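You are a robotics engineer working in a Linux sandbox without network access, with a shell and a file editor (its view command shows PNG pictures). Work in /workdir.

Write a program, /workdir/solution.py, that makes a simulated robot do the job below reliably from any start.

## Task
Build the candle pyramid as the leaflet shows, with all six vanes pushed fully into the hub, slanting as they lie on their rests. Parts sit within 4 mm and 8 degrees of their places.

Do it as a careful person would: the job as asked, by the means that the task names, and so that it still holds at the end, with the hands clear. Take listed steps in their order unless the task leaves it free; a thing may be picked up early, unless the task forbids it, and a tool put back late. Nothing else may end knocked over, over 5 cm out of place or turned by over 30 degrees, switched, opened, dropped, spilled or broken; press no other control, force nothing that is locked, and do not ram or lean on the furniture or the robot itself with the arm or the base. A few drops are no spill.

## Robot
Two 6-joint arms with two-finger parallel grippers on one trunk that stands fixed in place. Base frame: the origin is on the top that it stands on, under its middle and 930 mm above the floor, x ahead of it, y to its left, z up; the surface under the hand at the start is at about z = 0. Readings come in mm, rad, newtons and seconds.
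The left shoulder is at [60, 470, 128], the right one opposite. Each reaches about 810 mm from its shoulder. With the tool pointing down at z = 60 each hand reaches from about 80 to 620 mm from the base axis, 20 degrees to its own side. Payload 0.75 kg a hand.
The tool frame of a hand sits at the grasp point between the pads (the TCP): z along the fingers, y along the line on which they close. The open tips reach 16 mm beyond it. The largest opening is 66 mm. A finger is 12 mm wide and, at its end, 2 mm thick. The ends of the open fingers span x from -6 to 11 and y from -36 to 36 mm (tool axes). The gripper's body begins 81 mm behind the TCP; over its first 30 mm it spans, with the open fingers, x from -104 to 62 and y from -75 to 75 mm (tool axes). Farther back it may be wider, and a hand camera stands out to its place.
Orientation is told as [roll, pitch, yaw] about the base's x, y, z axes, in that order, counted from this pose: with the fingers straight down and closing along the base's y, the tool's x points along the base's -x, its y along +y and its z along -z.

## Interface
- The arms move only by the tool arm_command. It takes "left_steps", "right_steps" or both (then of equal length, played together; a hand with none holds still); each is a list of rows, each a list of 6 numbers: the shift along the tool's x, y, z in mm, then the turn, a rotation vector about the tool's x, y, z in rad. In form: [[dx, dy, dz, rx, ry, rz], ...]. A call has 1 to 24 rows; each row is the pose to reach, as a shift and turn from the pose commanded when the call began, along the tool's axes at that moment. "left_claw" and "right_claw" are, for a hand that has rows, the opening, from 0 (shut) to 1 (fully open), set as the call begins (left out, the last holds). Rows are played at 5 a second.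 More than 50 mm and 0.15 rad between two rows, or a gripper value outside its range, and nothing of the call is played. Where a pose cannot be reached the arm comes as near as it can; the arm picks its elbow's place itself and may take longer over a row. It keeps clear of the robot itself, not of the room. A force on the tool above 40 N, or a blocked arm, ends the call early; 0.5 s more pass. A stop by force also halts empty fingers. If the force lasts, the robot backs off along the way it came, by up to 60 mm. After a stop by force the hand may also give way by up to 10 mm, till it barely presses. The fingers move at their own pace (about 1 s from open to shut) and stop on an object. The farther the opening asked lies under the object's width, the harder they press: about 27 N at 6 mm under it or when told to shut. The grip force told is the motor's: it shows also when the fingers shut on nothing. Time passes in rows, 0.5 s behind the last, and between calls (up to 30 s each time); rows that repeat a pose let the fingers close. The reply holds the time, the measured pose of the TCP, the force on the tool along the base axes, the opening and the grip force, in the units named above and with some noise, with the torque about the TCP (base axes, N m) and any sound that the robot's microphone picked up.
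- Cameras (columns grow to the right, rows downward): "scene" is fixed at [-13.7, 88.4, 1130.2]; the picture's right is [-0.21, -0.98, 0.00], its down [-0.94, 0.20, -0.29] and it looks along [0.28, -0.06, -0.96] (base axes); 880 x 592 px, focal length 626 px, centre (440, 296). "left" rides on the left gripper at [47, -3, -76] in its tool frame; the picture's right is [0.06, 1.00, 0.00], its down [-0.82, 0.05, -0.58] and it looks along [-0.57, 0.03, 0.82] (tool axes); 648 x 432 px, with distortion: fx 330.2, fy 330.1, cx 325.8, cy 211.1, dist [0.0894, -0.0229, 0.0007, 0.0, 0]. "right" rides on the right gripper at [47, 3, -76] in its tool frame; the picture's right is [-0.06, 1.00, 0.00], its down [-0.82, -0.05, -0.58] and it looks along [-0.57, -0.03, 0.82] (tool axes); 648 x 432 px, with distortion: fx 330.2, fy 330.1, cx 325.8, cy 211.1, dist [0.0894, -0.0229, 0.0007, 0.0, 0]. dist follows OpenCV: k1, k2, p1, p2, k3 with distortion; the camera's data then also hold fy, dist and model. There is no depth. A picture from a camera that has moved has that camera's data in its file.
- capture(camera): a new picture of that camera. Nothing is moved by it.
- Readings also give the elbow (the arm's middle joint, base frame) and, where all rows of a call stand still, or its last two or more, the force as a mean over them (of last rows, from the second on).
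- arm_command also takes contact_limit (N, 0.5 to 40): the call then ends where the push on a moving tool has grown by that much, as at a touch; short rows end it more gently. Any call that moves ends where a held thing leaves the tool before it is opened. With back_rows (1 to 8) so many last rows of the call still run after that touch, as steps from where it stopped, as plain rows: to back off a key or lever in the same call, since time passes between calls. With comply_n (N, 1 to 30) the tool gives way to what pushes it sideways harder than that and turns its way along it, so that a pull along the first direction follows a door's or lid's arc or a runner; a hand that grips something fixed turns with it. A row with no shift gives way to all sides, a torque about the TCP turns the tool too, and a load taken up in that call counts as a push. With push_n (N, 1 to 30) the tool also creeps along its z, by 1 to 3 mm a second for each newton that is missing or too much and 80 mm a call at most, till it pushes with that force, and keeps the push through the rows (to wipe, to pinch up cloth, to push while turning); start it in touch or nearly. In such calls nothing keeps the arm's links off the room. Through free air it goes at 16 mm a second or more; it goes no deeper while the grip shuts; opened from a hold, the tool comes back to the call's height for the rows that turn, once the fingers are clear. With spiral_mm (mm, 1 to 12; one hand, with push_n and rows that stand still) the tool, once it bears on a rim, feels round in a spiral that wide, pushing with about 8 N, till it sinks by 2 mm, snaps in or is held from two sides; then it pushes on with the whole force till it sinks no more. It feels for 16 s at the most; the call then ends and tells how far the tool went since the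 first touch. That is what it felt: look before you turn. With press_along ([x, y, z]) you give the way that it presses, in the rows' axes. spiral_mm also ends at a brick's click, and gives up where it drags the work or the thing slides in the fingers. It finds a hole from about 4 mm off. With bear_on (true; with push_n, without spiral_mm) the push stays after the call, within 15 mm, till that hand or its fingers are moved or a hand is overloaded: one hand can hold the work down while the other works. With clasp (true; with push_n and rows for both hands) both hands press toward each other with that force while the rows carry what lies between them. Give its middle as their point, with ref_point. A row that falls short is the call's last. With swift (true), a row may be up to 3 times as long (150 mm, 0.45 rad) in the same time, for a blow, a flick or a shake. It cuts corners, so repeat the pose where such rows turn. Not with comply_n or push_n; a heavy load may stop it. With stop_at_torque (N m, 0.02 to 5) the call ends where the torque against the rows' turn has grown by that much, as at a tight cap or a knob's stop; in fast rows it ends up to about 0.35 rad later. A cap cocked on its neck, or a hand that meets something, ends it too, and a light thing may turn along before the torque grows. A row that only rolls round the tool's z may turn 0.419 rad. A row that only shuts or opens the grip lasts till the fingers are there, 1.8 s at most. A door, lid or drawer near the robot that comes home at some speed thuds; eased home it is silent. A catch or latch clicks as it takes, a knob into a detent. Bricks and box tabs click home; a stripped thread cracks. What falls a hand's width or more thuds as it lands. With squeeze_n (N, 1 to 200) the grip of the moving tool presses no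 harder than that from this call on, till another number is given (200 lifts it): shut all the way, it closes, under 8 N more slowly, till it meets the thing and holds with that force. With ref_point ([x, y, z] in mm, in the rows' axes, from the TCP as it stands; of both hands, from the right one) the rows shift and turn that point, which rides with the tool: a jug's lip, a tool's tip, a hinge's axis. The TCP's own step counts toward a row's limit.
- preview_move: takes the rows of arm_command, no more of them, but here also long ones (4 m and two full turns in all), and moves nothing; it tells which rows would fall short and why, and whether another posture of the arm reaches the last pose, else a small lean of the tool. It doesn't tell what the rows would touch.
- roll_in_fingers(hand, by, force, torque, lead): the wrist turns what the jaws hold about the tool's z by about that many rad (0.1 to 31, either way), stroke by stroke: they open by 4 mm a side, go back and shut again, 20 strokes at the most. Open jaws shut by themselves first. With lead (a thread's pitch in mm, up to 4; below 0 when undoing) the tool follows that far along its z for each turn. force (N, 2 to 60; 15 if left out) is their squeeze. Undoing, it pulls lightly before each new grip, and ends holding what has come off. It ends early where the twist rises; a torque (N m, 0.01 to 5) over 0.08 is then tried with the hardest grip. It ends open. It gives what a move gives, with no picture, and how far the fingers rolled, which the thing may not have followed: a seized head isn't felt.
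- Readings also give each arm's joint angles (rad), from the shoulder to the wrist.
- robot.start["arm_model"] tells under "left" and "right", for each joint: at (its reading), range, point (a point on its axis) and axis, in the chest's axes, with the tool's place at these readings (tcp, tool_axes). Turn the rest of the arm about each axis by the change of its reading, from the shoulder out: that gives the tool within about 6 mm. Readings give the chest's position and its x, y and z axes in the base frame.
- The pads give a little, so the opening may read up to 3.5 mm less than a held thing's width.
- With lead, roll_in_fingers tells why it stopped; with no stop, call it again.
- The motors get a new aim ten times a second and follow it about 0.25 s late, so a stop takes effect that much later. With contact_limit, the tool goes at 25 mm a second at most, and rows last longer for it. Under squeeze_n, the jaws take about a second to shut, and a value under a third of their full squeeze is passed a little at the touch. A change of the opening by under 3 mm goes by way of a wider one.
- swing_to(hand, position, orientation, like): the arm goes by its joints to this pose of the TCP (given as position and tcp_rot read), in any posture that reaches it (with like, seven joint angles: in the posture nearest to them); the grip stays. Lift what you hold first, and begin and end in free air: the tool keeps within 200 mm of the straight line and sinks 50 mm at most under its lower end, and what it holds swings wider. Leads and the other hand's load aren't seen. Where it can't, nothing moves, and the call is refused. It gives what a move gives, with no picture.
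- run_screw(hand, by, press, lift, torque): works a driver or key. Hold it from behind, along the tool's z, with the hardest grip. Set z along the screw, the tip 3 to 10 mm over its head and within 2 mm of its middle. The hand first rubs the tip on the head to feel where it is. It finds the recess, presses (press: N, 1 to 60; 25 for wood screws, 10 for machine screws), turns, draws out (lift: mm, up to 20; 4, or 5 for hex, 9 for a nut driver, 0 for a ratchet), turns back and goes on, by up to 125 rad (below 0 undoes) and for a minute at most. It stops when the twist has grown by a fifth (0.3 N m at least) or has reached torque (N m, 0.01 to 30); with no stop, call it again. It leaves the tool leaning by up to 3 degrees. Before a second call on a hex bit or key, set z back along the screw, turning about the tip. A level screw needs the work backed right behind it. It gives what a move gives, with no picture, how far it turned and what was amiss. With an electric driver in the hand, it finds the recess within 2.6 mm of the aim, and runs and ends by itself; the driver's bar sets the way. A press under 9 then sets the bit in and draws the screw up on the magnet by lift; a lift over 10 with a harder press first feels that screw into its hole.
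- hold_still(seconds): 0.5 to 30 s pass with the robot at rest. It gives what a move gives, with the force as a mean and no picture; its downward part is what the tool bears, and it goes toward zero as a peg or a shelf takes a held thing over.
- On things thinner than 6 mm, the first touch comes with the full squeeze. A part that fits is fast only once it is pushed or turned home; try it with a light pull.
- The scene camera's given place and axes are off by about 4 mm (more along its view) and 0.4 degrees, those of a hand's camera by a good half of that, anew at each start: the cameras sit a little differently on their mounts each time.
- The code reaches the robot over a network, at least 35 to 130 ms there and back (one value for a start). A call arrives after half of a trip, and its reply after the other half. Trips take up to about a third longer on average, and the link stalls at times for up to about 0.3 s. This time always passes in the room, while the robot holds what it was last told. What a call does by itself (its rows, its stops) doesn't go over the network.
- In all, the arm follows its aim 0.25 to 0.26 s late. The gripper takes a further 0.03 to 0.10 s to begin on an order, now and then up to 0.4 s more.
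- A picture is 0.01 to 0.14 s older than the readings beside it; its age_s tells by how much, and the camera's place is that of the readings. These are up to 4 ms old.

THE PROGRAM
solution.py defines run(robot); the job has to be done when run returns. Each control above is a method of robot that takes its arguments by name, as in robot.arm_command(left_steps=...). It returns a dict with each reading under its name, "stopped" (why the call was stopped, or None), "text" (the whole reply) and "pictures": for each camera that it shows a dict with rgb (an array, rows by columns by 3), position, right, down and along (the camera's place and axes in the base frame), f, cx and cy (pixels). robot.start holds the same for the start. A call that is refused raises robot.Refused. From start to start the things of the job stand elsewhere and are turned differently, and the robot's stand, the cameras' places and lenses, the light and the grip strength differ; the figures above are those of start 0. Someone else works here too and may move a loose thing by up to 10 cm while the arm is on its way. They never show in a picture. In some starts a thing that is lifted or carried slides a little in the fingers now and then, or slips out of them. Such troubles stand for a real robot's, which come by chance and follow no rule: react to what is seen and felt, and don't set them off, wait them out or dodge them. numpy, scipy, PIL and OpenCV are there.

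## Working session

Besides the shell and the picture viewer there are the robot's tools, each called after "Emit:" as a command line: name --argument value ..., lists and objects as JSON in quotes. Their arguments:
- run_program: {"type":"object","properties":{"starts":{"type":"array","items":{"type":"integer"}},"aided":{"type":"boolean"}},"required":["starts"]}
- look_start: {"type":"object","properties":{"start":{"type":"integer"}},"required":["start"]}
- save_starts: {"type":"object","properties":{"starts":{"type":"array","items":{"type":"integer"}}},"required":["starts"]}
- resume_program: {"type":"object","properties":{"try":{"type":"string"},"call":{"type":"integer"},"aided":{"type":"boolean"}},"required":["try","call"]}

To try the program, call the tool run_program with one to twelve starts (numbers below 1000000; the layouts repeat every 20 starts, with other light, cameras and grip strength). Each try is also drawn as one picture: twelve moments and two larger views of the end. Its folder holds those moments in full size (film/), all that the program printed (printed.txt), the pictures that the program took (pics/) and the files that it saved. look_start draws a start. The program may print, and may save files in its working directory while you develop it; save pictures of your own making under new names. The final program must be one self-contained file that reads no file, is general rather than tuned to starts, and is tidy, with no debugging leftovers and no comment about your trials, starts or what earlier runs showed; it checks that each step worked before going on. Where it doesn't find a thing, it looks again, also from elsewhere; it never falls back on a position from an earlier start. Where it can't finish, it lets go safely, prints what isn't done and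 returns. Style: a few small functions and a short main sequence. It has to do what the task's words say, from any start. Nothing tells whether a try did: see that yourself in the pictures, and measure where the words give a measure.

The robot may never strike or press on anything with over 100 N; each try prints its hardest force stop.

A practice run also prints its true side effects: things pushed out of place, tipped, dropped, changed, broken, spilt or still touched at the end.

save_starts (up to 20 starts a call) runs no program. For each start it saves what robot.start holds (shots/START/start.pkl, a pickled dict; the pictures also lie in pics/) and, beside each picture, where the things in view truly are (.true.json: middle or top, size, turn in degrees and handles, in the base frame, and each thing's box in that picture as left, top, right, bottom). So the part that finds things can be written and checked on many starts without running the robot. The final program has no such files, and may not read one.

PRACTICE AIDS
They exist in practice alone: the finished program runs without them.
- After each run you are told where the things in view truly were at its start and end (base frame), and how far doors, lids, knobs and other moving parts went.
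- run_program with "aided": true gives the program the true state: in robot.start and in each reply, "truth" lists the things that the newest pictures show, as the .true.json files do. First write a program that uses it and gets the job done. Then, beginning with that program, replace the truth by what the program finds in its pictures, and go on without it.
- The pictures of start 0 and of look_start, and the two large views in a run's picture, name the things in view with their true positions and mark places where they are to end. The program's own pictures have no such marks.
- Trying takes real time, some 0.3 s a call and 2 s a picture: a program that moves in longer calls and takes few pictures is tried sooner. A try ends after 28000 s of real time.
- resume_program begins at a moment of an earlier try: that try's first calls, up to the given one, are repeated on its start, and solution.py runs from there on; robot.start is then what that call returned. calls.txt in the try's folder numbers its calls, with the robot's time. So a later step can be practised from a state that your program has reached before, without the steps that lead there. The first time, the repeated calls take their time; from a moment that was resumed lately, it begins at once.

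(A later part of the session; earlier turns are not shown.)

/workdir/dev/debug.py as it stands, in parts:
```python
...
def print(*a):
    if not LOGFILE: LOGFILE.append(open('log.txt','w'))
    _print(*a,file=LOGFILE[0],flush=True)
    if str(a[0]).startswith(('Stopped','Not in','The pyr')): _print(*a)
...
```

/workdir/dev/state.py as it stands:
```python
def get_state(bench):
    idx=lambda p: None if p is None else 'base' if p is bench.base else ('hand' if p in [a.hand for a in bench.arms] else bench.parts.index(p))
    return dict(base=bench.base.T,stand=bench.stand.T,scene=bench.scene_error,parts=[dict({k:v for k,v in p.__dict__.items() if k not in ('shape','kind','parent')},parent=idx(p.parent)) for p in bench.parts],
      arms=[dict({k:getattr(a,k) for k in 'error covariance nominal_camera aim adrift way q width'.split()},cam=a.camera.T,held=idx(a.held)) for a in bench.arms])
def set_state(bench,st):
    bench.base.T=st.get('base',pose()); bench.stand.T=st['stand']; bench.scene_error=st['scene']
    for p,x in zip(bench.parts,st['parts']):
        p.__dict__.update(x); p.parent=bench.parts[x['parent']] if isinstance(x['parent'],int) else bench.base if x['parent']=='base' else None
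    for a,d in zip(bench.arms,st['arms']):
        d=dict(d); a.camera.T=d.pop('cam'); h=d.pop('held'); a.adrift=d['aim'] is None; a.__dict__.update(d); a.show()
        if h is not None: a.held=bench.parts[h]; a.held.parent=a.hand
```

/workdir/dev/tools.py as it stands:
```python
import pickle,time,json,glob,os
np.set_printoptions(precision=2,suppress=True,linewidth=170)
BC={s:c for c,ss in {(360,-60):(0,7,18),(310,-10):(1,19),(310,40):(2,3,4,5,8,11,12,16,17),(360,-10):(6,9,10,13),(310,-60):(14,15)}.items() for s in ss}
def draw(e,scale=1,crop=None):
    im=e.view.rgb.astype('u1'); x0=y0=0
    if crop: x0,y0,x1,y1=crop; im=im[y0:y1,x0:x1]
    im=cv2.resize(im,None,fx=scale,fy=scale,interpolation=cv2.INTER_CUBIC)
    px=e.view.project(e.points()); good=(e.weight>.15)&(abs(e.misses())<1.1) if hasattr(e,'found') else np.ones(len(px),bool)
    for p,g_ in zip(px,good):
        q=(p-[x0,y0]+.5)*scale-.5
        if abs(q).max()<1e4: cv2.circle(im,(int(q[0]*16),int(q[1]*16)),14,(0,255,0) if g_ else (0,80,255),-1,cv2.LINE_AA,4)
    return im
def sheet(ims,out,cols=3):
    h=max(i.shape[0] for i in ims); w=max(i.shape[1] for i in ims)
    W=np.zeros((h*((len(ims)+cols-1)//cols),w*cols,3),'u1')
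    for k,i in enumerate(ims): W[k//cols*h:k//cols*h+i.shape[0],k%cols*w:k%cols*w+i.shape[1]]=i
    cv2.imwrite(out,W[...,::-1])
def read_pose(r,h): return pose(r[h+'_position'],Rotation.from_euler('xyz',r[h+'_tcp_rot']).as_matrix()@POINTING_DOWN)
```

View /tmp/v.png

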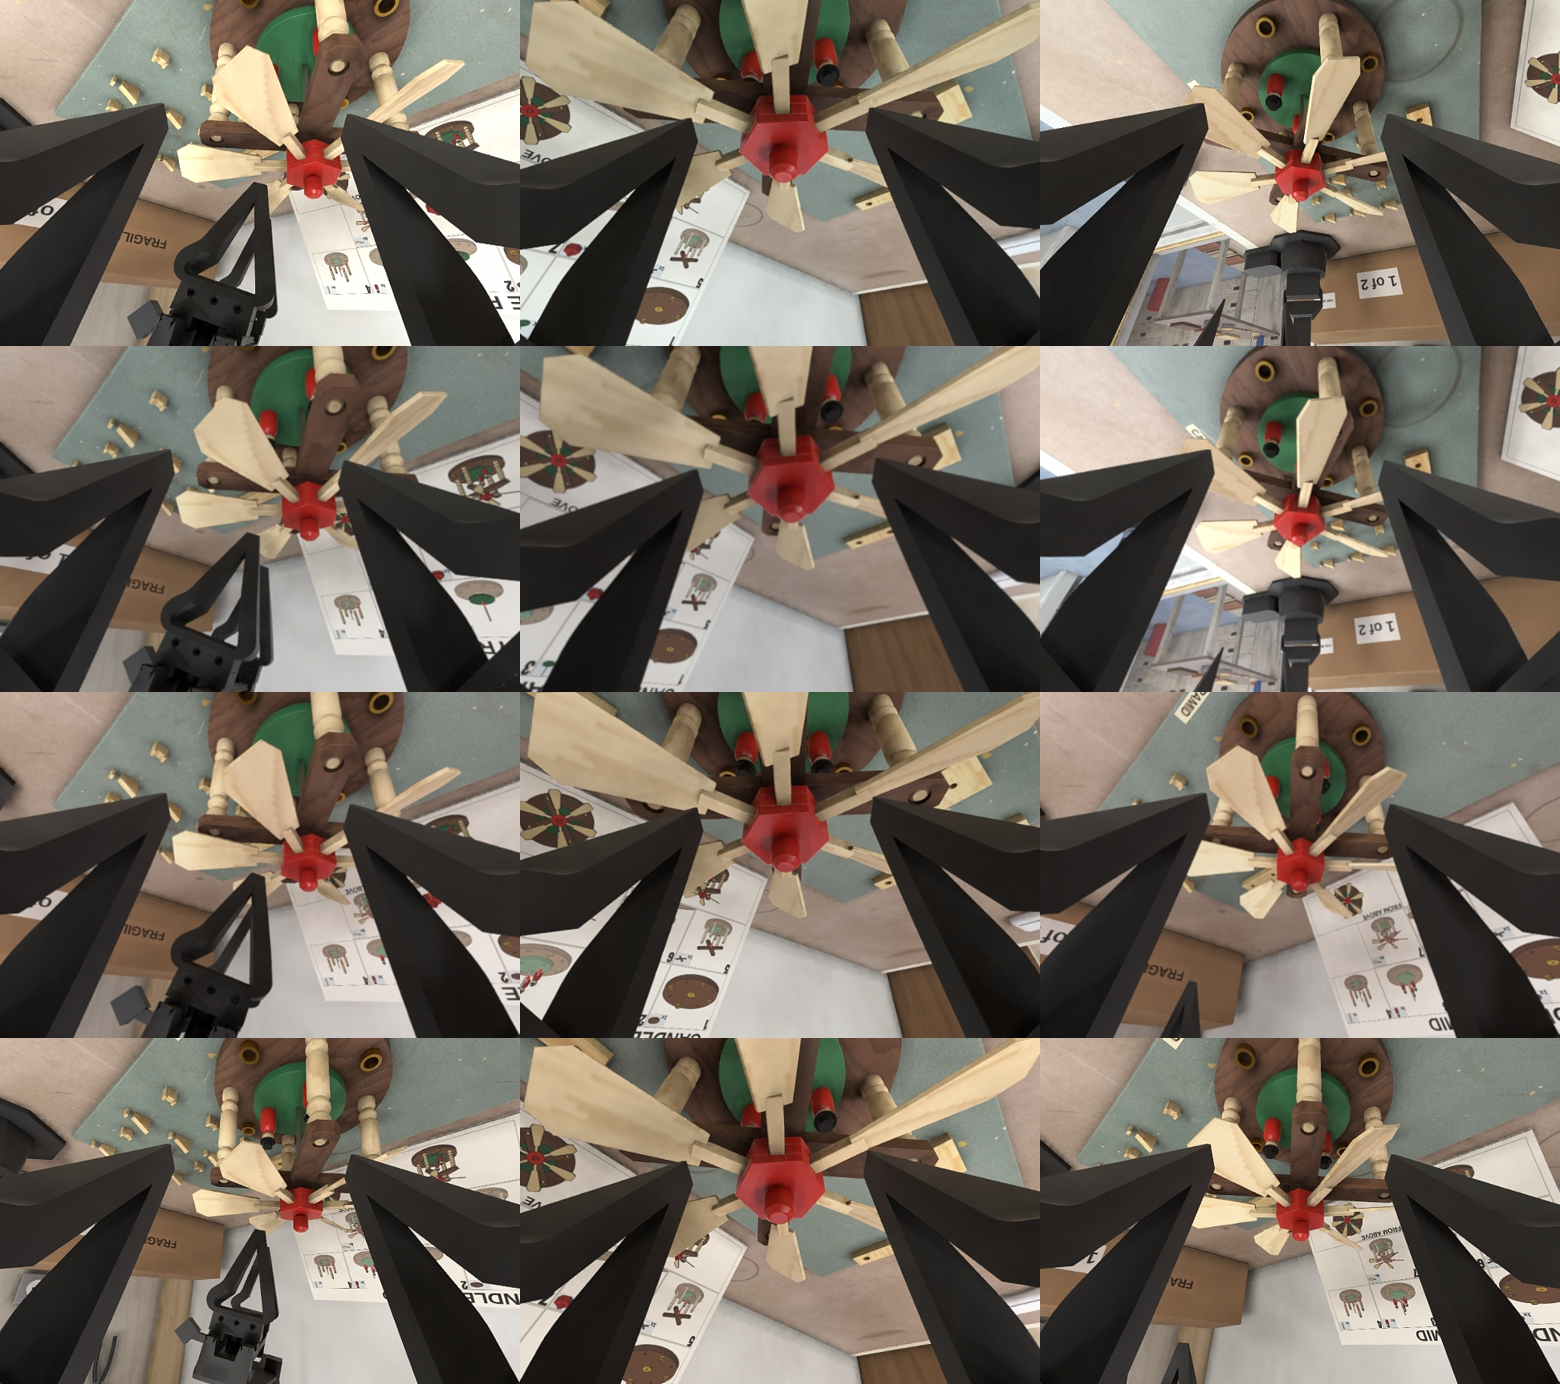

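```bash
cd /workdir; ls runs/027_start160/film runs/027_start161/film; python3 - <<'E'
from PIL import Image
import glob,os
im=Image.new('RGB',(4*400,2*400))
for r,s in enumerate((160,161)):
    f=sorted(glob.glob(f'runs/027_start{s}/film/*.png'))
    for c,k in enumerate((5,6,7,11)):
        a=Image.open(f[k]); print(a.size)
        im.paste(a.crop((290,150,590,450)).resize((400,400),Image.LANCZOS),(c*400,r*400))
im.save('/tmp/v.png')
E
```

```text
runs/027_start160/film:
00_0s.png
01_22s.png
02_57s.png
03_100s.png
04_140s.png
05_194s.png
06_244s.png
07_380s.png
08_525s.png
09_651s.png
10_764s.png
11_897s.png

runs/027_start161/film:
00_0s.png
01_20s.png
02_56s.png
03_95s.png
04_134s.png
05_186s.png
06_297s.png
07_415s.png
08_548s.png
09_642s.png
10_751s.png
11_856s.png
(640, 400)
(640, 400)
(640, 400)
(640, 400)
(640, 400)
(640, 400)
(640, 400)
(640, 400)
```

View /tmp/v.png

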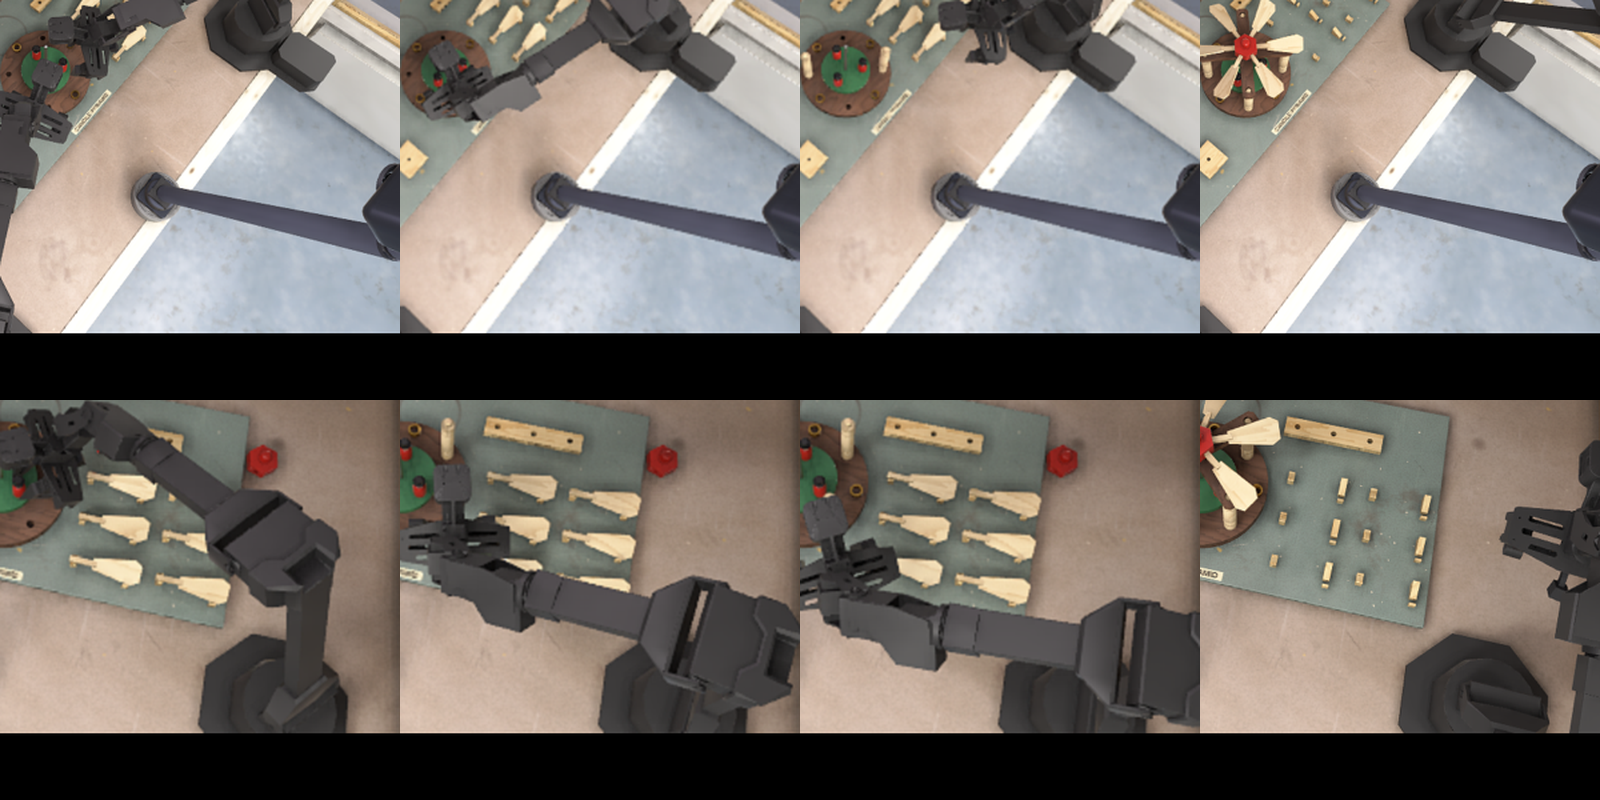

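```bash
cd /workdir; python3 - <<'E'
from PIL import Image
import glob,os
im=Image.new('RGB',(4*400,2*400))
for r,(s,cx,cy) in enumerate(((160,322,195),(161,290,200))):
    f=sorted(glob.glob(f'runs/027_start{s}/film/*.png'))
    for c,k in enumerate((6,7,8,11)):
        a=Image.open(f[k])
        im.paste(a.crop((cx-70,cy-70,cx+70,cy+70)).resize((400,400),Image.LANCZOS),(c*400,r*400))
im.save('/tmp/v.png')
E
```

```text
(no output)
```

View /tmp/v.png

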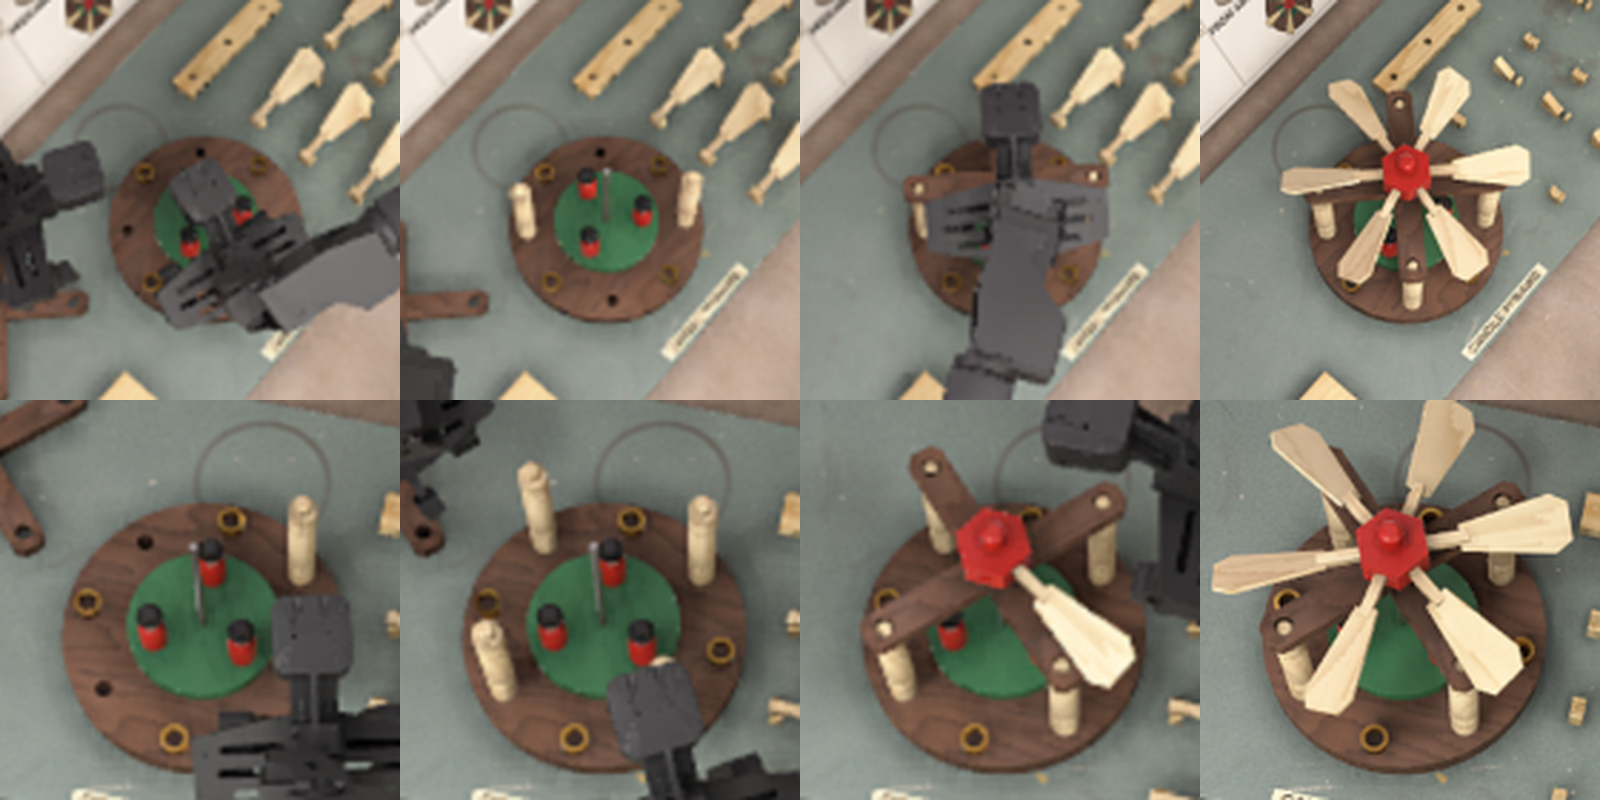

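```bash
cd /workdir; cp solution.py bak/solution_clean_027.py; cat dev/mk.sh; cat dev/bad.sh; cat dev/ev.sh; dev/mk.sh; wc -l solution.py
```

```text
#!/bin/sh
# mk.sh [resume-state] [extra file]: solution.py with development hooks
cd /workdir; (cat src/[a-y]_*.py dev/tools.py dev/state.py; echo "RESUME='$1'"; cat dev/debug.py $2) > solution.py; python3 -m py_compile solution.py
#!/bin/sh
# bad.sh RUN... : only the lines with setbacks, at most N per run
for r in "$@"; do W=${W:-210} dev/ev.sh $r | grep -E '####|<[a-zA-Z]' | grep -vE '^rot.*<swing left -?[0-9]>$|PLAN' | sed -E 's/( [TF]-?[0-9.]+)+//g; s/<swing /</g; s/ cpu[0-9.]+//g; s/<holes [^>]*>//g; s/  +/ /g' | grep -E '####|<' | awk '{k=$0; sub(/^[^:]*:/,"",k); if(!(k in s)){print; s[k]=1}}' | head -${N:-8}; done
#!/bin/sh
# ev.sh RUN : one line per part, with setbacks and notes
python3 - "$@" <<'P'
import sys,re
for run in sys.argv[1:]:
    print('####',run); out=''; last=None
    for l in open(f'/workdir/runs/{run}/'+('log.txt' if __import__('os').path.exists(f'/workdir/runs/{run}/log.txt') else 'printed.txt')):
        l=l.strip(); m=re.match(r'== state before (\w+) (\d+) call (\d+) t(\d+)',l)
        if m: out+='\n%s%s c%s t%s:'%(m[1][:3],m[2],m[3],m[4])
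        elif l.startswith('grasp'): w=l.split(); out+=' '+w[2][0]+('NONE' if 'None' in l else '/'.join(re.findall(r'az\S+|lean\S+| up | dn ',l)).replace(' ',''))
        elif l.startswith('gripped'): out+=' g'+l.split()[1]
        elif l.startswith('peek'): out+=' '+re.search(r'short (\S+)',l)[1]+('!' if 'REJ' in l else '')
        elif l.startswith('run_in -'): out+=' >'
        elif l.startswith('judged'): w=l.split(); out+='' if float(w[6])>30 else ' %s%s'%(w[2][0],w[4])
        elif l.startswith('!'): out+=' !'+re.sub(r"arm_command (None )?|call |out of reach, approached as far as the arm can: row \d+ |\(1 is at the shoulder\)",'',l[2:])[:75]
        elif l.startswith(('Setback','Stopped','Not in','The pyr','While','swing','staging','holes')): out+=' <'+l.replace('Setback: ','')[:50]+'>'
        elif l.startswith('identify') and 'False' in l: out+=' idF'
    seen=set()
    for l in out.split('\n'):
        if l not in seen: print(l[:int(__import__('os').environ.get('W',420))])
        seen.add(l)
P
2442 solution.py
```

Emit:
run_program --starts '[164,165,166,167,168,169,170,171,172,173,174,183]'

```text
start 164: the program ran to its end; ended at 994 s after 671 calls; force stops 0; side effects: none; picture: runs/028_start164/film.png
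truly, at the start (base frame, mm): green turntable middle [144.0, 244.0, 84.0], turned 168.0 degrees; carol singer middle [132.0, -100.0, 30.0], turned 87.0 degrees; carol singer middle [310.0, -385.0, 30.0], turned -52.0 degrees; carol singer middle [444.0, -58.0, 42.0], turned -96.0 degrees; turned pillar middle [220.0, 385.0, 81.0], turned -90.0 degrees; turned pillar middle [280.0, 385.0, 81.0], turned -90.0 degrees; turned pillar middle [340.0, 385.0, 81.0], turned -90.0 degrees; turned pillar middle [400.0, 385.0, 81.0], turned -90.0 degrees; roof cross middle [422.0, 255.0, 18.0], turned -45.0 degrees; vane hub middle [442.0, -345.0, 29.0], turned 123.0 degrees; pyramid vane middle [209.0, -145.0, 30.0], turned -91.0 degrees; pyramid vane middle [209.0, -277.0, 30.0], turned -91.0 degrees; pyramid vane middle [279.0, -145.0, 30.0], turned -91.0 degrees; pyramid vane middle [279.0, -277.0, 30.0], turned -91.0 degrees; pyramid vane middle [349.0, -145.0, 30.0], turned -91.0 degrees; pyramid vane middle [349.0, -277.0, 30.0], turned -91.0 degrees
truly, at the end (base frame, mm): green turntable middle [310.0, 40.0, 103.0], turned -125.0 degrees; carol singer middle [294.0, 74.0, 69.0], turned 97.0 degrees; carol singer middle [288.0, 9.0, 69.0], turned -86.0 degrees; carol singer middle [348.0, 37.0, 69.0], turned -88.0 degrees; turned pillar middle [370.0, -20.0, 87.0], turned 0.0 degrees; turned pillar middle [370.0, 100.0, 87.0], turned -165.0 degrees; turned pillar middle [250.0, -20.0, 87.0], turned 165.0 degrees; turned pillar middle [250.0, 100.0, 87.0], turned 165.0 degrees; roof cross middle [310.0, 40.0, 148.0], turned -135.0 degrees; vane hub middle [310.0, 41.0, 186.0], turned -66.0 degrees; pyramid vane middle [349.0, 91.0, 175.0], turned 52.0 degrees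; pyramid vane middle [273.0, -11.0, 176.0], turned -126.0 degrees; pyramid vane middle [374.0, 34.0, 175.0], turned -6.0 degrees; pyramid vane middle [247.0, 49.0, 176.0], turned 172.0 degrees; pyramid vane middle [336.0, -17.0, 175.0], turned -66.0 degrees; pyramid vane middle [286.0, 100.0, 175.0], turned 112.0 degrees
The pyramid is built.

start 165: the program ran to its end; ended at 965 s after 684 calls; force stops 0; side effects: none; picture: runs/028_start165/film.png
truly, at the start (base frame, mm): green turntable middle [111.0, 144.0, 77.0], turned 3.0 degrees; carol singer middle [337.0, -364.0, 30.0], turned -115.0 degrees; carol singer middle [401.0, -191.0, 42.0], turned 87.0 degrees; carol singer middle [445.0, -292.0, 42.0], turned 88.0 degrees; turned pillar middle [220.0, 385.0, 81.0], turned -90.0 degrees; turned pillar middle [280.0, 385.0, 81.0], turned -90.0 degrees; turned pillar middle [340.0, 385.0, 81.0], turned -90.0 degrees; turned pillar middle [400.0, 385.0, 81.0], turned -90.0 degrees; roof cross middle [422.0, 255.0, 18.0], turned -45.0 degrees; vane hub middle [431.0, -375.0, 20.0], turned 76.0 degrees; pyramid vane middle [209.0, -145.0, 30.0], turned -91.0 degrees; pyramid vane middle [209.0, -277.0, 30.0], turned -91.0 degrees; pyramid vane middle [279.0, -145.0, 30.0], turned -91.0 degrees; pyramid vane middle [279.0, -277.0, 30.0], turned -91.0 degrees; pyramid vane middle [349.0, -145.0, 30.0], turned -91.0 degrees; pyramid vane middle [349.0, -277.0, 30.0], turned -91.0 degrees
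truly, at the end (base frame, mm): green turntable middle [309.0, 37.0, 103.0], turned 127.0 degrees; carol singer middle [286.0, 67.0, 69.0], turned 155.0 degrees; turned pillar middle [370.0, -23.0, 87.0], turned -15.0 degrees; turned pillar middle [369.0, 97.0, 87.0], turned -89.0 degrees; turned pillar middle [249.0, -23.0, 87.0], turned 165.0 degrees; turned pillar middle [249.0, 97.0, 87.0], turned -180.0 degrees; roof cross middle [309.0, 37.0, 148.0], turned -45.0 degrees; vane hub middle [310.0, 38.0, 186.0], turned -123.0 degrees; pyramid vane middle [345.0, 90.0, 175.0], turned 55.0 degrees; pyramid vane middle [275.0, -16.0, 175.0], turned -123.0 degrees; pyramid vane middle [374.0, 34.0, 175.0], turned -3.0 degrees; pyramid vane middle [246.0, 42.0, 175.0], turned 175.0 degrees; pyramid vane middle [338.0, -19.0, 175.0], turned -63.0 degrees; pyramid vane middle [282.0, 95.0, 175.0], turned 115.0 degrees; long cardboard box middle [340.0, -680.0, 100.0], turned -178.0 degrees; spare bar lamp middle [127.0, 767.0, 11.0], turned -172.0 degrees
The pyramid is built.

start 166: the program ran to its end; ended at 912 s after 668 calls; force stops 0; side effects: none; picture: runs/028_start166/film.png
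truly, at the start (base frame, mm): green turntable middle [146.0, 94.0, 77.0], turned 134.0 degrees; carol singer middle [501.0, 28.0, 42.0], turned 123.0 degrees; carol singer middle [457.0, -153.0, 42.0], turned 80.0 degrees; carol singer middle [229.0, -78.0, 42.0], turned -88.0 degrees; turned pillar middle [270.0, 335.0, 81.0], turned -90.0 degrees; turned pillar middle [330.0, 335.0, 81.0], turned -90.0 degrees; turned pillar middle [390.0, 335.0, 81.0], turned -90.0 degrees; turned pillar middle [450.0, 335.0, 81.0], turned -90.0 degrees; roof cross middle [472.0, 205.0, 18.0], turned -45.0 degrees; vane hub middle [468.0, -361.0, 32.0], turned 30.0 degrees; pyramid vane middle [259.0, -195.0, 30.0], turned -91.0 degrees; pyramid vane middle [259.0, -327.0, 30.0], turned -91.0 degrees; pyramid vane middle [329.0, -195.0, 30.0], turned -91.0 degrees; pyramid vane middle [329.0, -327.0, 30.0], turned -91.0 degrees; pyramid vane middle [399.0, -195.0, 30.0], turned -91.0 degrees; pyramid vane middle [399.0, -327.0, 30.0], turned -91.0 degrees
truly, at the end (base frame, mm): green turntable middle [360.0, -10.0, 103.0], turned -133.0 degrees; carol singer middle [349.0, 27.0, 69.0], turned 81.0 degrees; carol singer middle [398.0, -18.0, 69.0], turned 45.0 degrees; carol singer middle [335.0, -37.0, 69.0], turned -71.0 degrees; turned pillar middle [420.0, -70.0, 87.0], turned -15.0 degrees; turned pillar middle [420.0, 50.0, 87.0], turned -60.0 degrees; turned pillar middle [300.0, -69.0, 87.0], turned 165.0 degrees; turned pillar middle [300.0, 51.0, 87.0], turned -165.0 degrees; roof cross middle [360.0, -9.0, 148.0], turned -45.0 degrees; vane hub middle [360.0, -10.0, 186.0], turned 172.0 degrees; pyramid vane middle [401.0, 41.0, 175.0], turned 51.0 degrees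; pyramid vane middle [322.0, -60.0, 176.0], turned -127.0 degrees; pyramid vane middle [424.0, -19.0, 175.0], turned -8.0 degrees; pyramid vane middle [297.0, 1.0, 175.0], turned 171.0 degrees; pyramid vane middle [385.0, -69.0, 175.0], turned -67.0 degrees; pyramid vane middle [338.0, 50.0, 175.0], turned 111.0 degrees
The pyramid is built.

start 167: the program ran to its end; ended at 1091 s after 728 calls; force stops 0; side effects: none; picture: runs/028_start167/film.png
truly, at the start (base frame, mm): green turntable middle [290.0, 145.0, 94.0], turned -90.0 degrees; carol singer middle [454.0, -225.0, 42.0], turned 60.0 degrees; carol singer middle [546.0, -248.0, 22.0], turned -90.0 degrees; carol singer middle [465.0, -291.0, 42.0], turned -139.0 degrees; turned pillar middle [270.0, 285.0, 81.0], turned -90.0 degrees; turned pillar middle [330.0, 285.0, 81.0], turned -90.0 degrees; turned pillar middle [390.0, 285.0, 81.0], turned -90.0 degrees; turned pillar middle [450.0, 285.0, 81.0], turned -90.0 degrees; roof cross middle [472.0, 155.0, 18.0], turned -45.0 degrees; vane hub middle [493.0, -476.0, 20.0], turned -100.0 degrees; pyramid vane middle [259.0, -245.0, 30.0], turned -91.0 degrees; pyramid vane middle [259.0, -377.0, 30.0], turned -91.0 degrees; pyramid vane middle [329.0, -245.0, 30.0], turned -91.0 degrees; pyramid vane middle [329.0, -377.0, 30.0], turned -91.0 degrees; pyramid vane middle [399.0, -245.0, 30.0], turned -91.0 degrees; pyramid vane middle [399.0, -377.0, 30.0], turned -91.0 degrees
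truly, at the end (base frame, mm): green turntable middle [360.0, -60.0, 103.0], turned -136.0 degrees; carol singer middle [352.0, -23.0, 69.0], turned 91.0 degrees; carol singer middle [332.0, -86.0, 69.0], turned -127.0 degrees; carol singer middle [397.0, -71.0, 69.0], turned -160.0 degrees; turned pillar middle [421.0, 0.0, 87.0], turned 165.0 degrees; turned pillar middle [300.0, -120.0, 87.0], turned 165.0 degrees; turned pillar middle [300.0, 0.0, 87.0], turned -165.0 degrees; turned pillar middle [420.0, -120.0, 87.0], turned -89.0 degrees; roof cross middle [360.0, -60.0, 148.0], turned -135.0 degrees; vane hub middle [360.0, -60.0, 186.0], turned 49.0 degrees; pyramid vane middle [403.0, -13.0, 175.0], turned 47.0 degrees; pyramid vane middle [319.0, -108.0, 175.0], turned -131.0 degrees; pyramid vane middle [422.0, -72.0, 175.0], turned -11.0 degrees; pyramid vane middle [298.0, -47.0, 175.0], turned 167.0 degrees; pyramid vane middle [381.0, -120.0, 175.0], turned -70.0 degrees; pyramid vane middle [341.0, 0.0, 175.0], turned 107.0 degrees
The pyramid is built.

start 168: the program ran to its end; ended at 990 s after 682 calls; force stops 0; side effects: none; picture: runs/028_start168/film.png
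truly, at the start (base frame, mm): green turntable middle [136.0, 279.0, 77.0], turned 134.0 degrees; carol singer middle [414.0, -161.0, 42.0], turned 109.0 degrees; carol singer middle [115.0, -278.0, 10.0], turned 92.0 degrees; carol singer middle [383.0, -212.0, 22.0], turned 90.0 degrees; turned pillar middle [280.0, 385.0, 81.0], turned -90.0 degrees; turned pillar middle [340.0, 385.0, 81.0], turned -90.0 degrees; turned pillar middle [400.0, 385.0, 81.0], turned -90.0 degrees; roof cross middle [422.0, 255.0, 18.0], turned -45.0 degrees; vane hub middle [454.0, -351.0, 27.0], turned -165.0 degrees; pyramid vane middle [209.0, -145.0, 30.0], turned -91.0 degrees; pyramid vane middle [209.0, -277.0, 30.0], turned -91.0 degrees; pyramid vane middle [279.0, -145.0, 30.0], turned -91.0 degrees; pyramid vane middle [279.0, -277.0, 30.0], turned -91.0 degrees; pyramid vane middle [349.0, -145.0, 30.0], turned -91.0 degrees; pyramid vane middle [349.0, -277.0, 30.0], turned -91.0 degrees; pyramid base middle [310.0, 40.0, 27.0], turned -90.0 degrees
truly, at the end (base frame, mm): green turntable middle [310.0, 40.0, 103.0], turned -115.0 degrees; carol singer middle [294.0, 5.0, 69.0], turned -63.0 degrees; carol singer middle [348.0, 43.0, 69.0], turned 42.0 degrees; turned pillar middle [370.0, -20.0, 87.0], turned 0.0 degrees; turned pillar middle [370.0, 100.0, 87.0], turned -165.0 degrees; turned pillar middle [250.0, -21.0, 87.0], turned 165.0 degrees; turned pillar middle [250.0, 100.0, 87.0], turned 165.0 degrees; roof cross middle [310.0, 40.0, 148.0], turned -135.0 degrees; vane hub middle [310.0, 40.0, 186.0], turned -62.0 degrees; pyramid vane middle [374.0, 36.0, 175.0], turned -4.0 degrees; pyramid vane middle [247.0, 44.0, 175.0], turned 176.0 degrees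; pyramid vane middle [340.0, -17.0, 175.0], turned -63.0 degrees; pyramid vane middle [282.0, 97.0, 175.0], turned 116.0 degrees; pyramid vane middle [278.0, -14.0, 175.0], turned -121.0 degrees; pyramid vane middle [345.0, 93.0, 175.0], turned 56.0 degrees; long cardboard box middle [340.0, -680.0, 100.0], turned -178.0 degrees
The pyramid is built.

start 169: the program ran to its end; ended at 889 s after 680 calls; force stops 0; side effects: none; picture: runs/028_start169/film.png
truly, at the start (base frame, mm): green turntable middle [196.0, 208.0, 79.0], turned -111.0 degrees; carol singer middle [505.0, -24.0, 42.0], turned -140.0 degrees; carol singer middle [213.0, -272.0, 42.0], turned -26.0 degrees; carol singer middle [490.0, -260.0, 45.0], turned -90.0 degrees; turned pillar middle [270.0, 335.0, 81.0], turned -90.0 degrees; turned pillar middle [330.0, 335.0, 81.0], turned -90.0 degrees; turned pillar middle [390.0, 335.0, 81.0], turned -90.0 degrees; turned pillar middle [450.0, 335.0, 81.0], turned -90.0 degrees; roof cross middle [472.0, 205.0, 18.0], turned -45.0 degrees; vane hub middle [189.0, -356.0, 26.0], turned 59.0 degrees; pyramid vane middle [259.0, -195.0, 30.0], turned -91.0 degrees; pyramid vane middle [259.0, -327.0, 30.0], turned -91.0 degrees; pyramid vane middle [329.0, -195.0, 30.0], turned -91.0 degrees; pyramid vane middle [329.0, -327.0, 30.0], turned -91.0 degrees; pyramid vane middle [399.0, -195.0, 30.0], turned -91.0 degrees; pyramid vane middle [399.0, -327.0, 30.0], turned -91.0 degrees
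truly, at the end (base frame, mm): green turntable middle [360.0, -10.0, 103.0], turned -14.0 degrees; carol singer middle [350.0, 26.0, 69.0], turned 172.0 degrees; carol singer middle [397.0, -19.0, 69.0], turned -101.0 degrees; carol singer middle [334.0, -38.0, 69.0], turned -10.0 degrees; turned pillar middle [420.0, -70.0, 87.0], turned -30.0 degrees; turned pillar middle [420.0, 50.0, 87.0], turned -60.0 degrees; turned pillar middle [300.0, -70.0, 87.0], turned 165.0 degrees; turned pillar middle [300.0, 50.0, 87.0], turned -165.0 degrees; roof cross middle [360.0, -10.0, 148.0], turned -45.0 degrees; vane hub middle [360.0, -10.0, 186.0], turned -10.0 degrees; pyramid vane middle [402.0, 38.0, 175.0], turned 49.0 degrees; pyramid vane middle [320.0, -59.0, 175.0], turned -129.0 degrees; pyramid vane middle [423.0, -21.0, 175.0], turned -10.0 degrees; pyramid vane middle [298.0, 2.0, 175.0], turned 168.0 degrees; pyramid vane middle [383.0, -70.0, 175.0], turned -69.0 degrees; pyramid vane middle [340.0, 50.0, 175.0], turned 108.0 degrees
The pyramid is built.

start 170: the program ran to its end; ended at 1028 s after 725 calls; force stops 0; side effects: none; picture: runs/028_start170/film.png
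truly, at the start (base frame, mm): green turntable middle [204.0, 236.0, 84.0], turned -90.0 degrees; carol singer middle [160.0, -168.0, 30.0], turned -38.0 degrees; carol singer middle [492.0, -427.0, 10.0], turned 0.0 degrees; carol singer middle [164.0, -377.0, 10.0], turned 92.0 degrees; turned pillar middle [270.0, 335.0, 81.0], turned -90.0 degrees; turned pillar middle [330.0, 335.0, 81.0], turned -90.0 degrees; turned pillar middle [390.0, 335.0, 81.0], turned -90.0 degrees; turned pillar middle [450.0, 335.0, 81.0], turned -90.0 degrees; roof cross middle [472.0, 205.0, 18.0], turned -45.0 degrees; vane hub middle [490.0, -335.0, 32.0], turned -90.0 degrees; pyramid vane middle [259.0, -195.0, 30.0], turned -91.0 degrees; pyramid vane middle [259.0, -327.0, 30.0], turned -91.0 degrees; pyramid vane middle [329.0, -195.0, 30.0], turned -91.0 degrees; pyramid vane middle [329.0, -327.0, 30.0], turned -91.0 degrees; pyramid vane middle [399.0, -195.0, 30.0], turned -91.0 degrees; pyramid vane middle [399.0, -327.0, 30.0], turned -91.0 degrees
truly, at the end (base frame, mm): green turntable middle [361.0, -10.0, 103.0], turned -22.0 degrees; carol singer middle [355.0, 27.0, 69.0], turned 17.0 degrees; carol singer middle [331.0, -33.0, 69.0], turned 163.0 degrees; carol singer middle [396.0, -24.0, 69.0], turned 8.0 degrees; turned pillar middle [420.0, -70.0, 87.0], turned 0.0 degrees; turned pillar middle [420.0, 50.0, 87.0], turned -60.0 degrees; turned pillar middle [300.0, -70.0, 87.0], turned 165.0 degrees; turned pillar middle [300.0, 50.0, 87.0], turned -165.0 degrees; roof cross middle [360.0, -10.0, 148.0], turned -135.0 degrees; vane hub middle [361.0, -9.0, 186.0], turned 52.0 degrees; pyramid vane middle [401.0, 40.0, 175.0], turned 51.0 degrees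; pyramid vane middle [322.0, -59.0, 176.0], turned -128.0 degrees; pyramid vane middle [424.0, -19.0, 175.0], turned -9.0 degrees; pyramid vane middle [298.0, 1.0, 176.0], turned 170.0 degrees; pyramid vane middle [385.0, -68.0, 175.0], turned -68.0 degrees; pyramid vane middle [338.0, 50.0, 175.0], turned 111.0 degrees
The pyramid is built.

start 171: the program ran to its end; ended at 930 s after 644 calls; force stops 0; side effects: none; picture: runs/028_start171/film.png
truly, at the start (base frame, mm): green turntable middle [145.0, 249.0, 84.0], turned 124.0 degrees; carol singer middle [440.0, -90.0, 45.0], turned -90.0 degrees; carol singer middle [448.0, -332.0, 42.0], turned 89.0 degrees; carol singer middle [452.0, -43.0, 42.0], turned 15.0 degrees; turned pillar middle [220.0, 385.0, 81.0], turned -90.0 degrees; turned pillar middle [280.0, 385.0, 81.0], turned -90.0 degrees; turned pillar middle [340.0, 385.0, 81.0], turned -90.0 degrees; turned pillar middle [400.0, 385.0, 81.0], turned -90.0 degrees; roof cross middle [422.0, 255.0, 18.0], turned -45.0 degrees; vane hub middle [127.0, -323.0, 20.0], turned -170.0 degrees; pyramid vane middle [209.0, -145.0, 30.0], turned -91.0 degrees; pyramid vane middle [209.0, -277.0, 30.0], turned -91.0 degrees; pyramid vane middle [279.0, -145.0, 30.0], turned -91.0 degrees; pyramid vane middle [279.0, -277.0, 30.0], turned -91.0 degrees; pyramid vane middle [349.0, -145.0, 30.0], turned -91.0 degrees; pyramid vane middle [349.0, -277.0, 30.0], turned -91.0 degrees
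truly, at the end (base frame, mm): green turntable middle [310.0, 40.0, 103.0], turned -122.0 degrees; carol singer middle [293.0, 74.0, 69.0], turned -76.0 degrees; carol singer middle [290.0, 8.0, 69.0], turned 178.0 degrees; carol singer middle [348.0, 39.0, 69.0], turned -35.0 degrees; turned pillar middle [370.0, -20.0, 87.0], turned -15.0 degrees; turned pillar middle [370.0, 100.0, 87.0], turned -88.0 degrees; turned pillar middle [250.0, -20.0, 87.0], turned 165.0 degrees; turned pillar middle [250.0, 100.0, 87.0], turned -179.0 degrees; roof cross middle [311.0, 40.0, 148.0], turned -45.0 degrees; vane hub middle [310.0, 40.0, 186.0], turned -5.0 degrees; pyramid vane middle [348.0, 92.0, 175.0], turned 54.0 degrees; pyramid vane middle [275.0, -12.0, 176.0], turned -125.0 degrees; pyramid vane middle [374.0, 36.0, 175.0], turned -4.0 degrees; pyramid vane middle [247.0, 47.0, 175.0], turned 173.0 degrees; pyramid vane middle [338.0, -17.0, 175.0], turned -64.0 degrees; pyramid vane middle [285.0, 98.0, 175.0], turned 114.0 degrees
The pyramid is built.

start 172: the program ran to its end; ended at 882 s after 646 calls; force stops 0; side effects: none; picture: runs/028_start172/film.png
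truly, at the start (base frame, mm): green turntable middle [136.0, 250.0, 77.0], turned -83.0 degrees; carol singer middle [415.0, -93.0, 42.0], turned -173.0 degrees; carol singer middle [452.0, 18.0, 42.0], turned -122.0 degrees; carol singer middle [444.0, -307.0, 42.0], turned -6.0 degrees; turned pillar middle [220.0, 385.0, 81.0], turned -90.0 degrees; turned pillar middle [280.0, 385.0, 81.0], turned -90.0 degrees; turned pillar middle [340.0, 385.0, 81.0], turned -90.0 degrees; turned pillar middle [400.0, 385.0, 81.0], turned -90.0 degrees; roof cross middle [422.0, 255.0, 18.0], turned -45.0 degrees; vane hub middle [445.0, -374.0, 20.0], turned 168.0 degrees; pyramid vane middle [209.0, -145.0, 30.0], turned -91.0 degrees; pyramid vane middle [209.0, -277.0, 30.0], turned -91.0 degrees; pyramid vane middle [279.0, -145.0, 30.0], turned -91.0 degrees; pyramid vane middle [279.0, -277.0, 30.0], turned -91.0 degrees; pyramid vane middle [349.0, -145.0, 30.0], turned -91.0 degrees; pyramid vane middle [349.0, -277.0, 30.0], turned -91.0 degrees
truly, at the end (base frame, mm): green turntable middle [310.0, 40.0, 103.0], turned 0.0 degrees; carol singer middle [291.0, 73.0, 69.0], turned -141.0 degrees; carol singer middle [348.0, 40.0, 69.0], turned -149.0 degrees; carol singer middle [291.0, 7.0, 69.0], turned 84.0 degrees; turned pillar middle [370.0, -20.0, 87.0], turned -30.0 degrees; turned pillar middle [370.0, 100.0, 87.0], turned -89.0 degrees; turned pillar middle [250.0, -20.0, 87.0], turned 165.0 degrees; turned pillar middle [250.0, 100.0, 87.0], turned 180.0 degrees; roof cross middle [310.0, 41.0, 148.0], turned -45.0 degrees; vane hub middle [310.0, 41.0, 186.0], turned -6.0 degrees; pyramid vane middle [349.0, 91.0, 175.0], turned 52.0 degrees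; pyramid vane middle [273.0, -10.0, 176.0], turned -127.0 degrees; pyramid vane middle [374.0, 34.0, 175.0], turned -6.0 degrees; pyramid vane middle [247.0, 49.0, 176.0], turned 172.0 degrees; pyramid vane middle [337.0, -17.0, 175.0], turned -65.0 degrees; pyramid vane middle [286.0, 99.0, 175.0], turned 112.0 degrees
The pyramid is built.

start 173: the program ran to its end; ended at 913 s after 657 calls; force stops 0; side effects: none; picture: runs/028_start173/film.png
truly, at the start (base frame, mm): green turntable middle [156.0, 221.0, 77.0], turned 116.0 degrees; carol singer middle [508.0, 15.0, 42.0], turned 16.0 degrees; carol singer middle [220.0, -99.0, 42.0], turned 98.0 degrees; turned pillar middle [270.0, 335.0, 81.0], turned -90.0 degrees; turned pillar middle [330.0, 335.0, 81.0], turned -90.0 degrees; turned pillar middle [390.0, 335.0, 81.0], turned -90.0 degrees; turned pillar middle [450.0, 335.0, 81.0], turned -90.0 degrees; roof cross middle [472.0, 205.0, 18.0], turned -45.0 degrees; vane hub middle [490.0, -335.0, 32.0], turned -90.0 degrees; pyramid vane middle [259.0, -195.0, 30.0], turned -91.0 degrees; pyramid vane middle [259.0, -327.0, 30.0], turned -91.0 degrees; pyramid vane middle [329.0, -195.0, 30.0], turned -91.0 degrees; pyramid vane middle [329.0, -327.0, 30.0], turned -91.0 degrees; pyramid vane middle [399.0, -195.0, 30.0], turned -91.0 degrees; pyramid vane middle [399.0, -327.0, 30.0], turned -91.0 degrees; pyramid base middle [360.0, -10.0, 27.0], turned -90.0 degrees
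truly, at the end (base frame, mm): green turntable middle [360.0, -10.0, 103.0], turned -129.0 degrees; carol singer middle [398.0, -16.0, 69.0], turned -12.0 degrees; carol singer middle [336.0, -39.0, 69.0], turned 122.0 degrees; carol singer middle [347.0, 26.0, 69.0], turned 133.0 degrees; turned pillar middle [420.0, -70.0, 87.0], turned 0.0 degrees; turned pillar middle [420.0, 50.0, 87.0], turned -60.0 degrees; turned pillar middle [300.0, -70.0, 87.0], turned 165.0 degrees; turned pillar middle [300.0, 50.0, 87.0], turned -164.0 degrees; roof cross middle [360.0, -10.0, 148.0], turned -135.0 degrees; vane hub middle [360.0, -10.0, 186.0], turned -67.0 degrees; pyramid vane middle [383.0, -70.0, 175.0], turned -69.0 degrees; pyramid vane middle [337.0, 49.0, 175.0], turned 111.0 degrees; pyramid vane middle [321.0, -61.0, 175.0], turned -128.0 degrees; pyramid vane middle [400.0, 40.0, 175.0], turned 51.0 degrees; pyramid vane middle [297.0, 0.0, 175.0], turned 171.0 degrees; pyramid vane middle [423.0, -20.0, 175.0], turned -9.0 degrees
The pyramid is built.

start 174: the program ran to its end; ended at 1016 s after 697 calls; force stops 0; side effects: none; picture: runs/028_start174/film.png
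truly, at the start (base frame, mm): green turntable middle [141.0, 178.0, 84.0], turned 95.0 degrees; carol singer middle [496.0, -239.0, 22.0], turned -90.0 degrees; carol singer middle [142.0, -201.0, 30.0], turned 10.0 degrees; carol singer middle [496.0, -292.0, 22.0], turned 90.0 degrees; turned pillar middle [220.0, 285.0, 81.0], turned -90.0 degrees; turned pillar middle [280.0, 285.0, 81.0], turned -90.0 degrees; turned pillar middle [340.0, 285.0, 81.0], turned -90.0 degrees; turned pillar middle [400.0, 285.0, 81.0], turned -90.0 degrees; roof cross middle [422.0, 155.0, 18.0], turned -45.0 degrees; vane hub middle [421.0, -468.0, 20.0], turned 41.0 degrees; pyramid vane middle [209.0, -245.0, 30.0], turned -91.0 degrees; pyramid vane middle [209.0, -377.0, 30.0], turned -91.0 degrees; pyramid vane middle [279.0, -245.0, 30.0], turned -91.0 degrees; pyramid vane middle [279.0, -377.0, 30.0], turned -91.0 degrees; pyramid vane middle [349.0, -245.0, 30.0], turned -91.0 degrees; pyramid vane middle [349.0, -377.0, 30.0], turned -91.0 degrees
truly, at the end (base frame, mm): green turntable middle [311.0, -60.0, 103.0], turned 104.0 degrees; carol singer middle [283.0, -86.0, 69.0], turned 73.0 degrees; carol singer middle [301.0, -23.0, 69.0], turned 56.0 degrees; carol singer middle [347.0, -70.0, 69.0], turned 96.0 degrees; turned pillar middle [371.0, -120.0, 87.0], turned 165.0 degrees; turned pillar middle [370.0, 0.0, 87.0], turned -180.0 degrees; turned pillar middle [250.0, -120.0, 87.0], turned 177.0 degrees; turned pillar middle [250.0, 0.0, 87.0], turned -165.0 degrees; roof cross middle [311.0, -60.0, 148.0], turned -135.0 degrees; vane hub middle [311.0, -60.0, 186.0], turned -127.0 degrees; pyramid vane middle [350.0, -10.0, 175.0], turned 51.0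 degrees; pyramid vane middle [272.0, -110.0, 175.0], turned -128.0 degrees; pyramid vane middle [374.0, -68.0, 175.0], turned -8.0 degrees; pyramid vane middle [248.0, -50.0, 175.0], turned 171.0 degrees; pyramid vane middle [336.0, -118.0, 175.0], turned -66.0 degrees; pyramid vane middle [287.0, -1.0, 175.0], turned 111.0 degrees
The pyramid is built.

start 183: the program ran to its end; ended at 1024 s after 700 calls; force stops 0; side effects: none; picture: runs/028_start183/film.png
truly, at the start (base frame, mm): green turntable middle [115.0, 219.0, 79.0], turned 13.0 degrees; carol singer middle [146.0, 86.0, 30.0], turned 136.0 degrees; carol singer middle [386.0, -128.0, 22.0], turned 86.0 degrees; carol singer middle [444.0, -58.0, 42.0], turned 84.0 degrees; turned pillar middle [220.0, 385.0, 81.0], turned -90.0 degrees; turned pillar middle [280.0, 385.0, 81.0], turned -90.0 degrees; turned pillar middle [340.0, 385.0, 81.0], turned -90.0 degrees; turned pillar middle [400.0, 385.0, 81.0], turned -90.0 degrees; roof cross middle [422.0, 255.0, 18.0], turned -45.0 degrees; vane hub middle [447.0, -366.0, 20.0], turned 15.0 degrees; pyramid vane middle [209.0, -145.0, 30.0], turned -91.0 degrees; pyramid vane middle [209.0, -277.0, 30.0], turned -91.0 degrees; pyramid vane middle [279.0, -145.0, 30.0], turned -91.0 degrees; pyramid vane middle [279.0, -277.0, 30.0], turned -91.0 degrees; pyramid vane middle [349.0, -145.0, 30.0], turned -90.0 degrees; pyramid vane middle [349.0, -277.0, 30.0], turned -91.0 degrees
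truly, at the end (base frame, mm): green turntable middle [311.0, 40.0, 103.0], turned 122.0 degrees; carol singer middle [291.0, 72.0, 69.0], turned 168.0 degrees; carol singer middle [349.0, 42.0, 69.0], turned -12.0 degrees; carol singer middle [293.0, 6.0, 69.0], turned 113.0 degrees; turned pillar middle [370.0, -20.0, 87.0], turned -15.0 degrees; turned pillar middle [370.0, 100.0, 87.0], turned -90.0 degrees; turned pillar middle [250.0, -20.0, 87.0], turned 165.0 degrees; turned pillar middle [250.0, 100.0, 87.0], turned 165.0 degrees; roof cross middle [310.0, 40.0, 148.0], turned -135.0 degrees; vane hub middle [311.0, 40.0, 186.0], turned 176.0 degrees; pyramid vane middle [347.0, 93.0, 175.0], turned 55.0 degrees; pyramid vane middle [276.0, -12.0, 176.0], turned -124.0 degrees; pyramid vane middle [375.0, 36.0, 175.0], turned -4.0 degrees; pyramid vane middle [247.0, 46.0, 176.0], turned 175.0 degrees; pyramid vane middle [340.0, -16.0, 175.0], turned -63.0 degrees; pyramid vane middle [284.0, 98.0, 175.0], turned 115.0 degrees
The pyramid is built.
```

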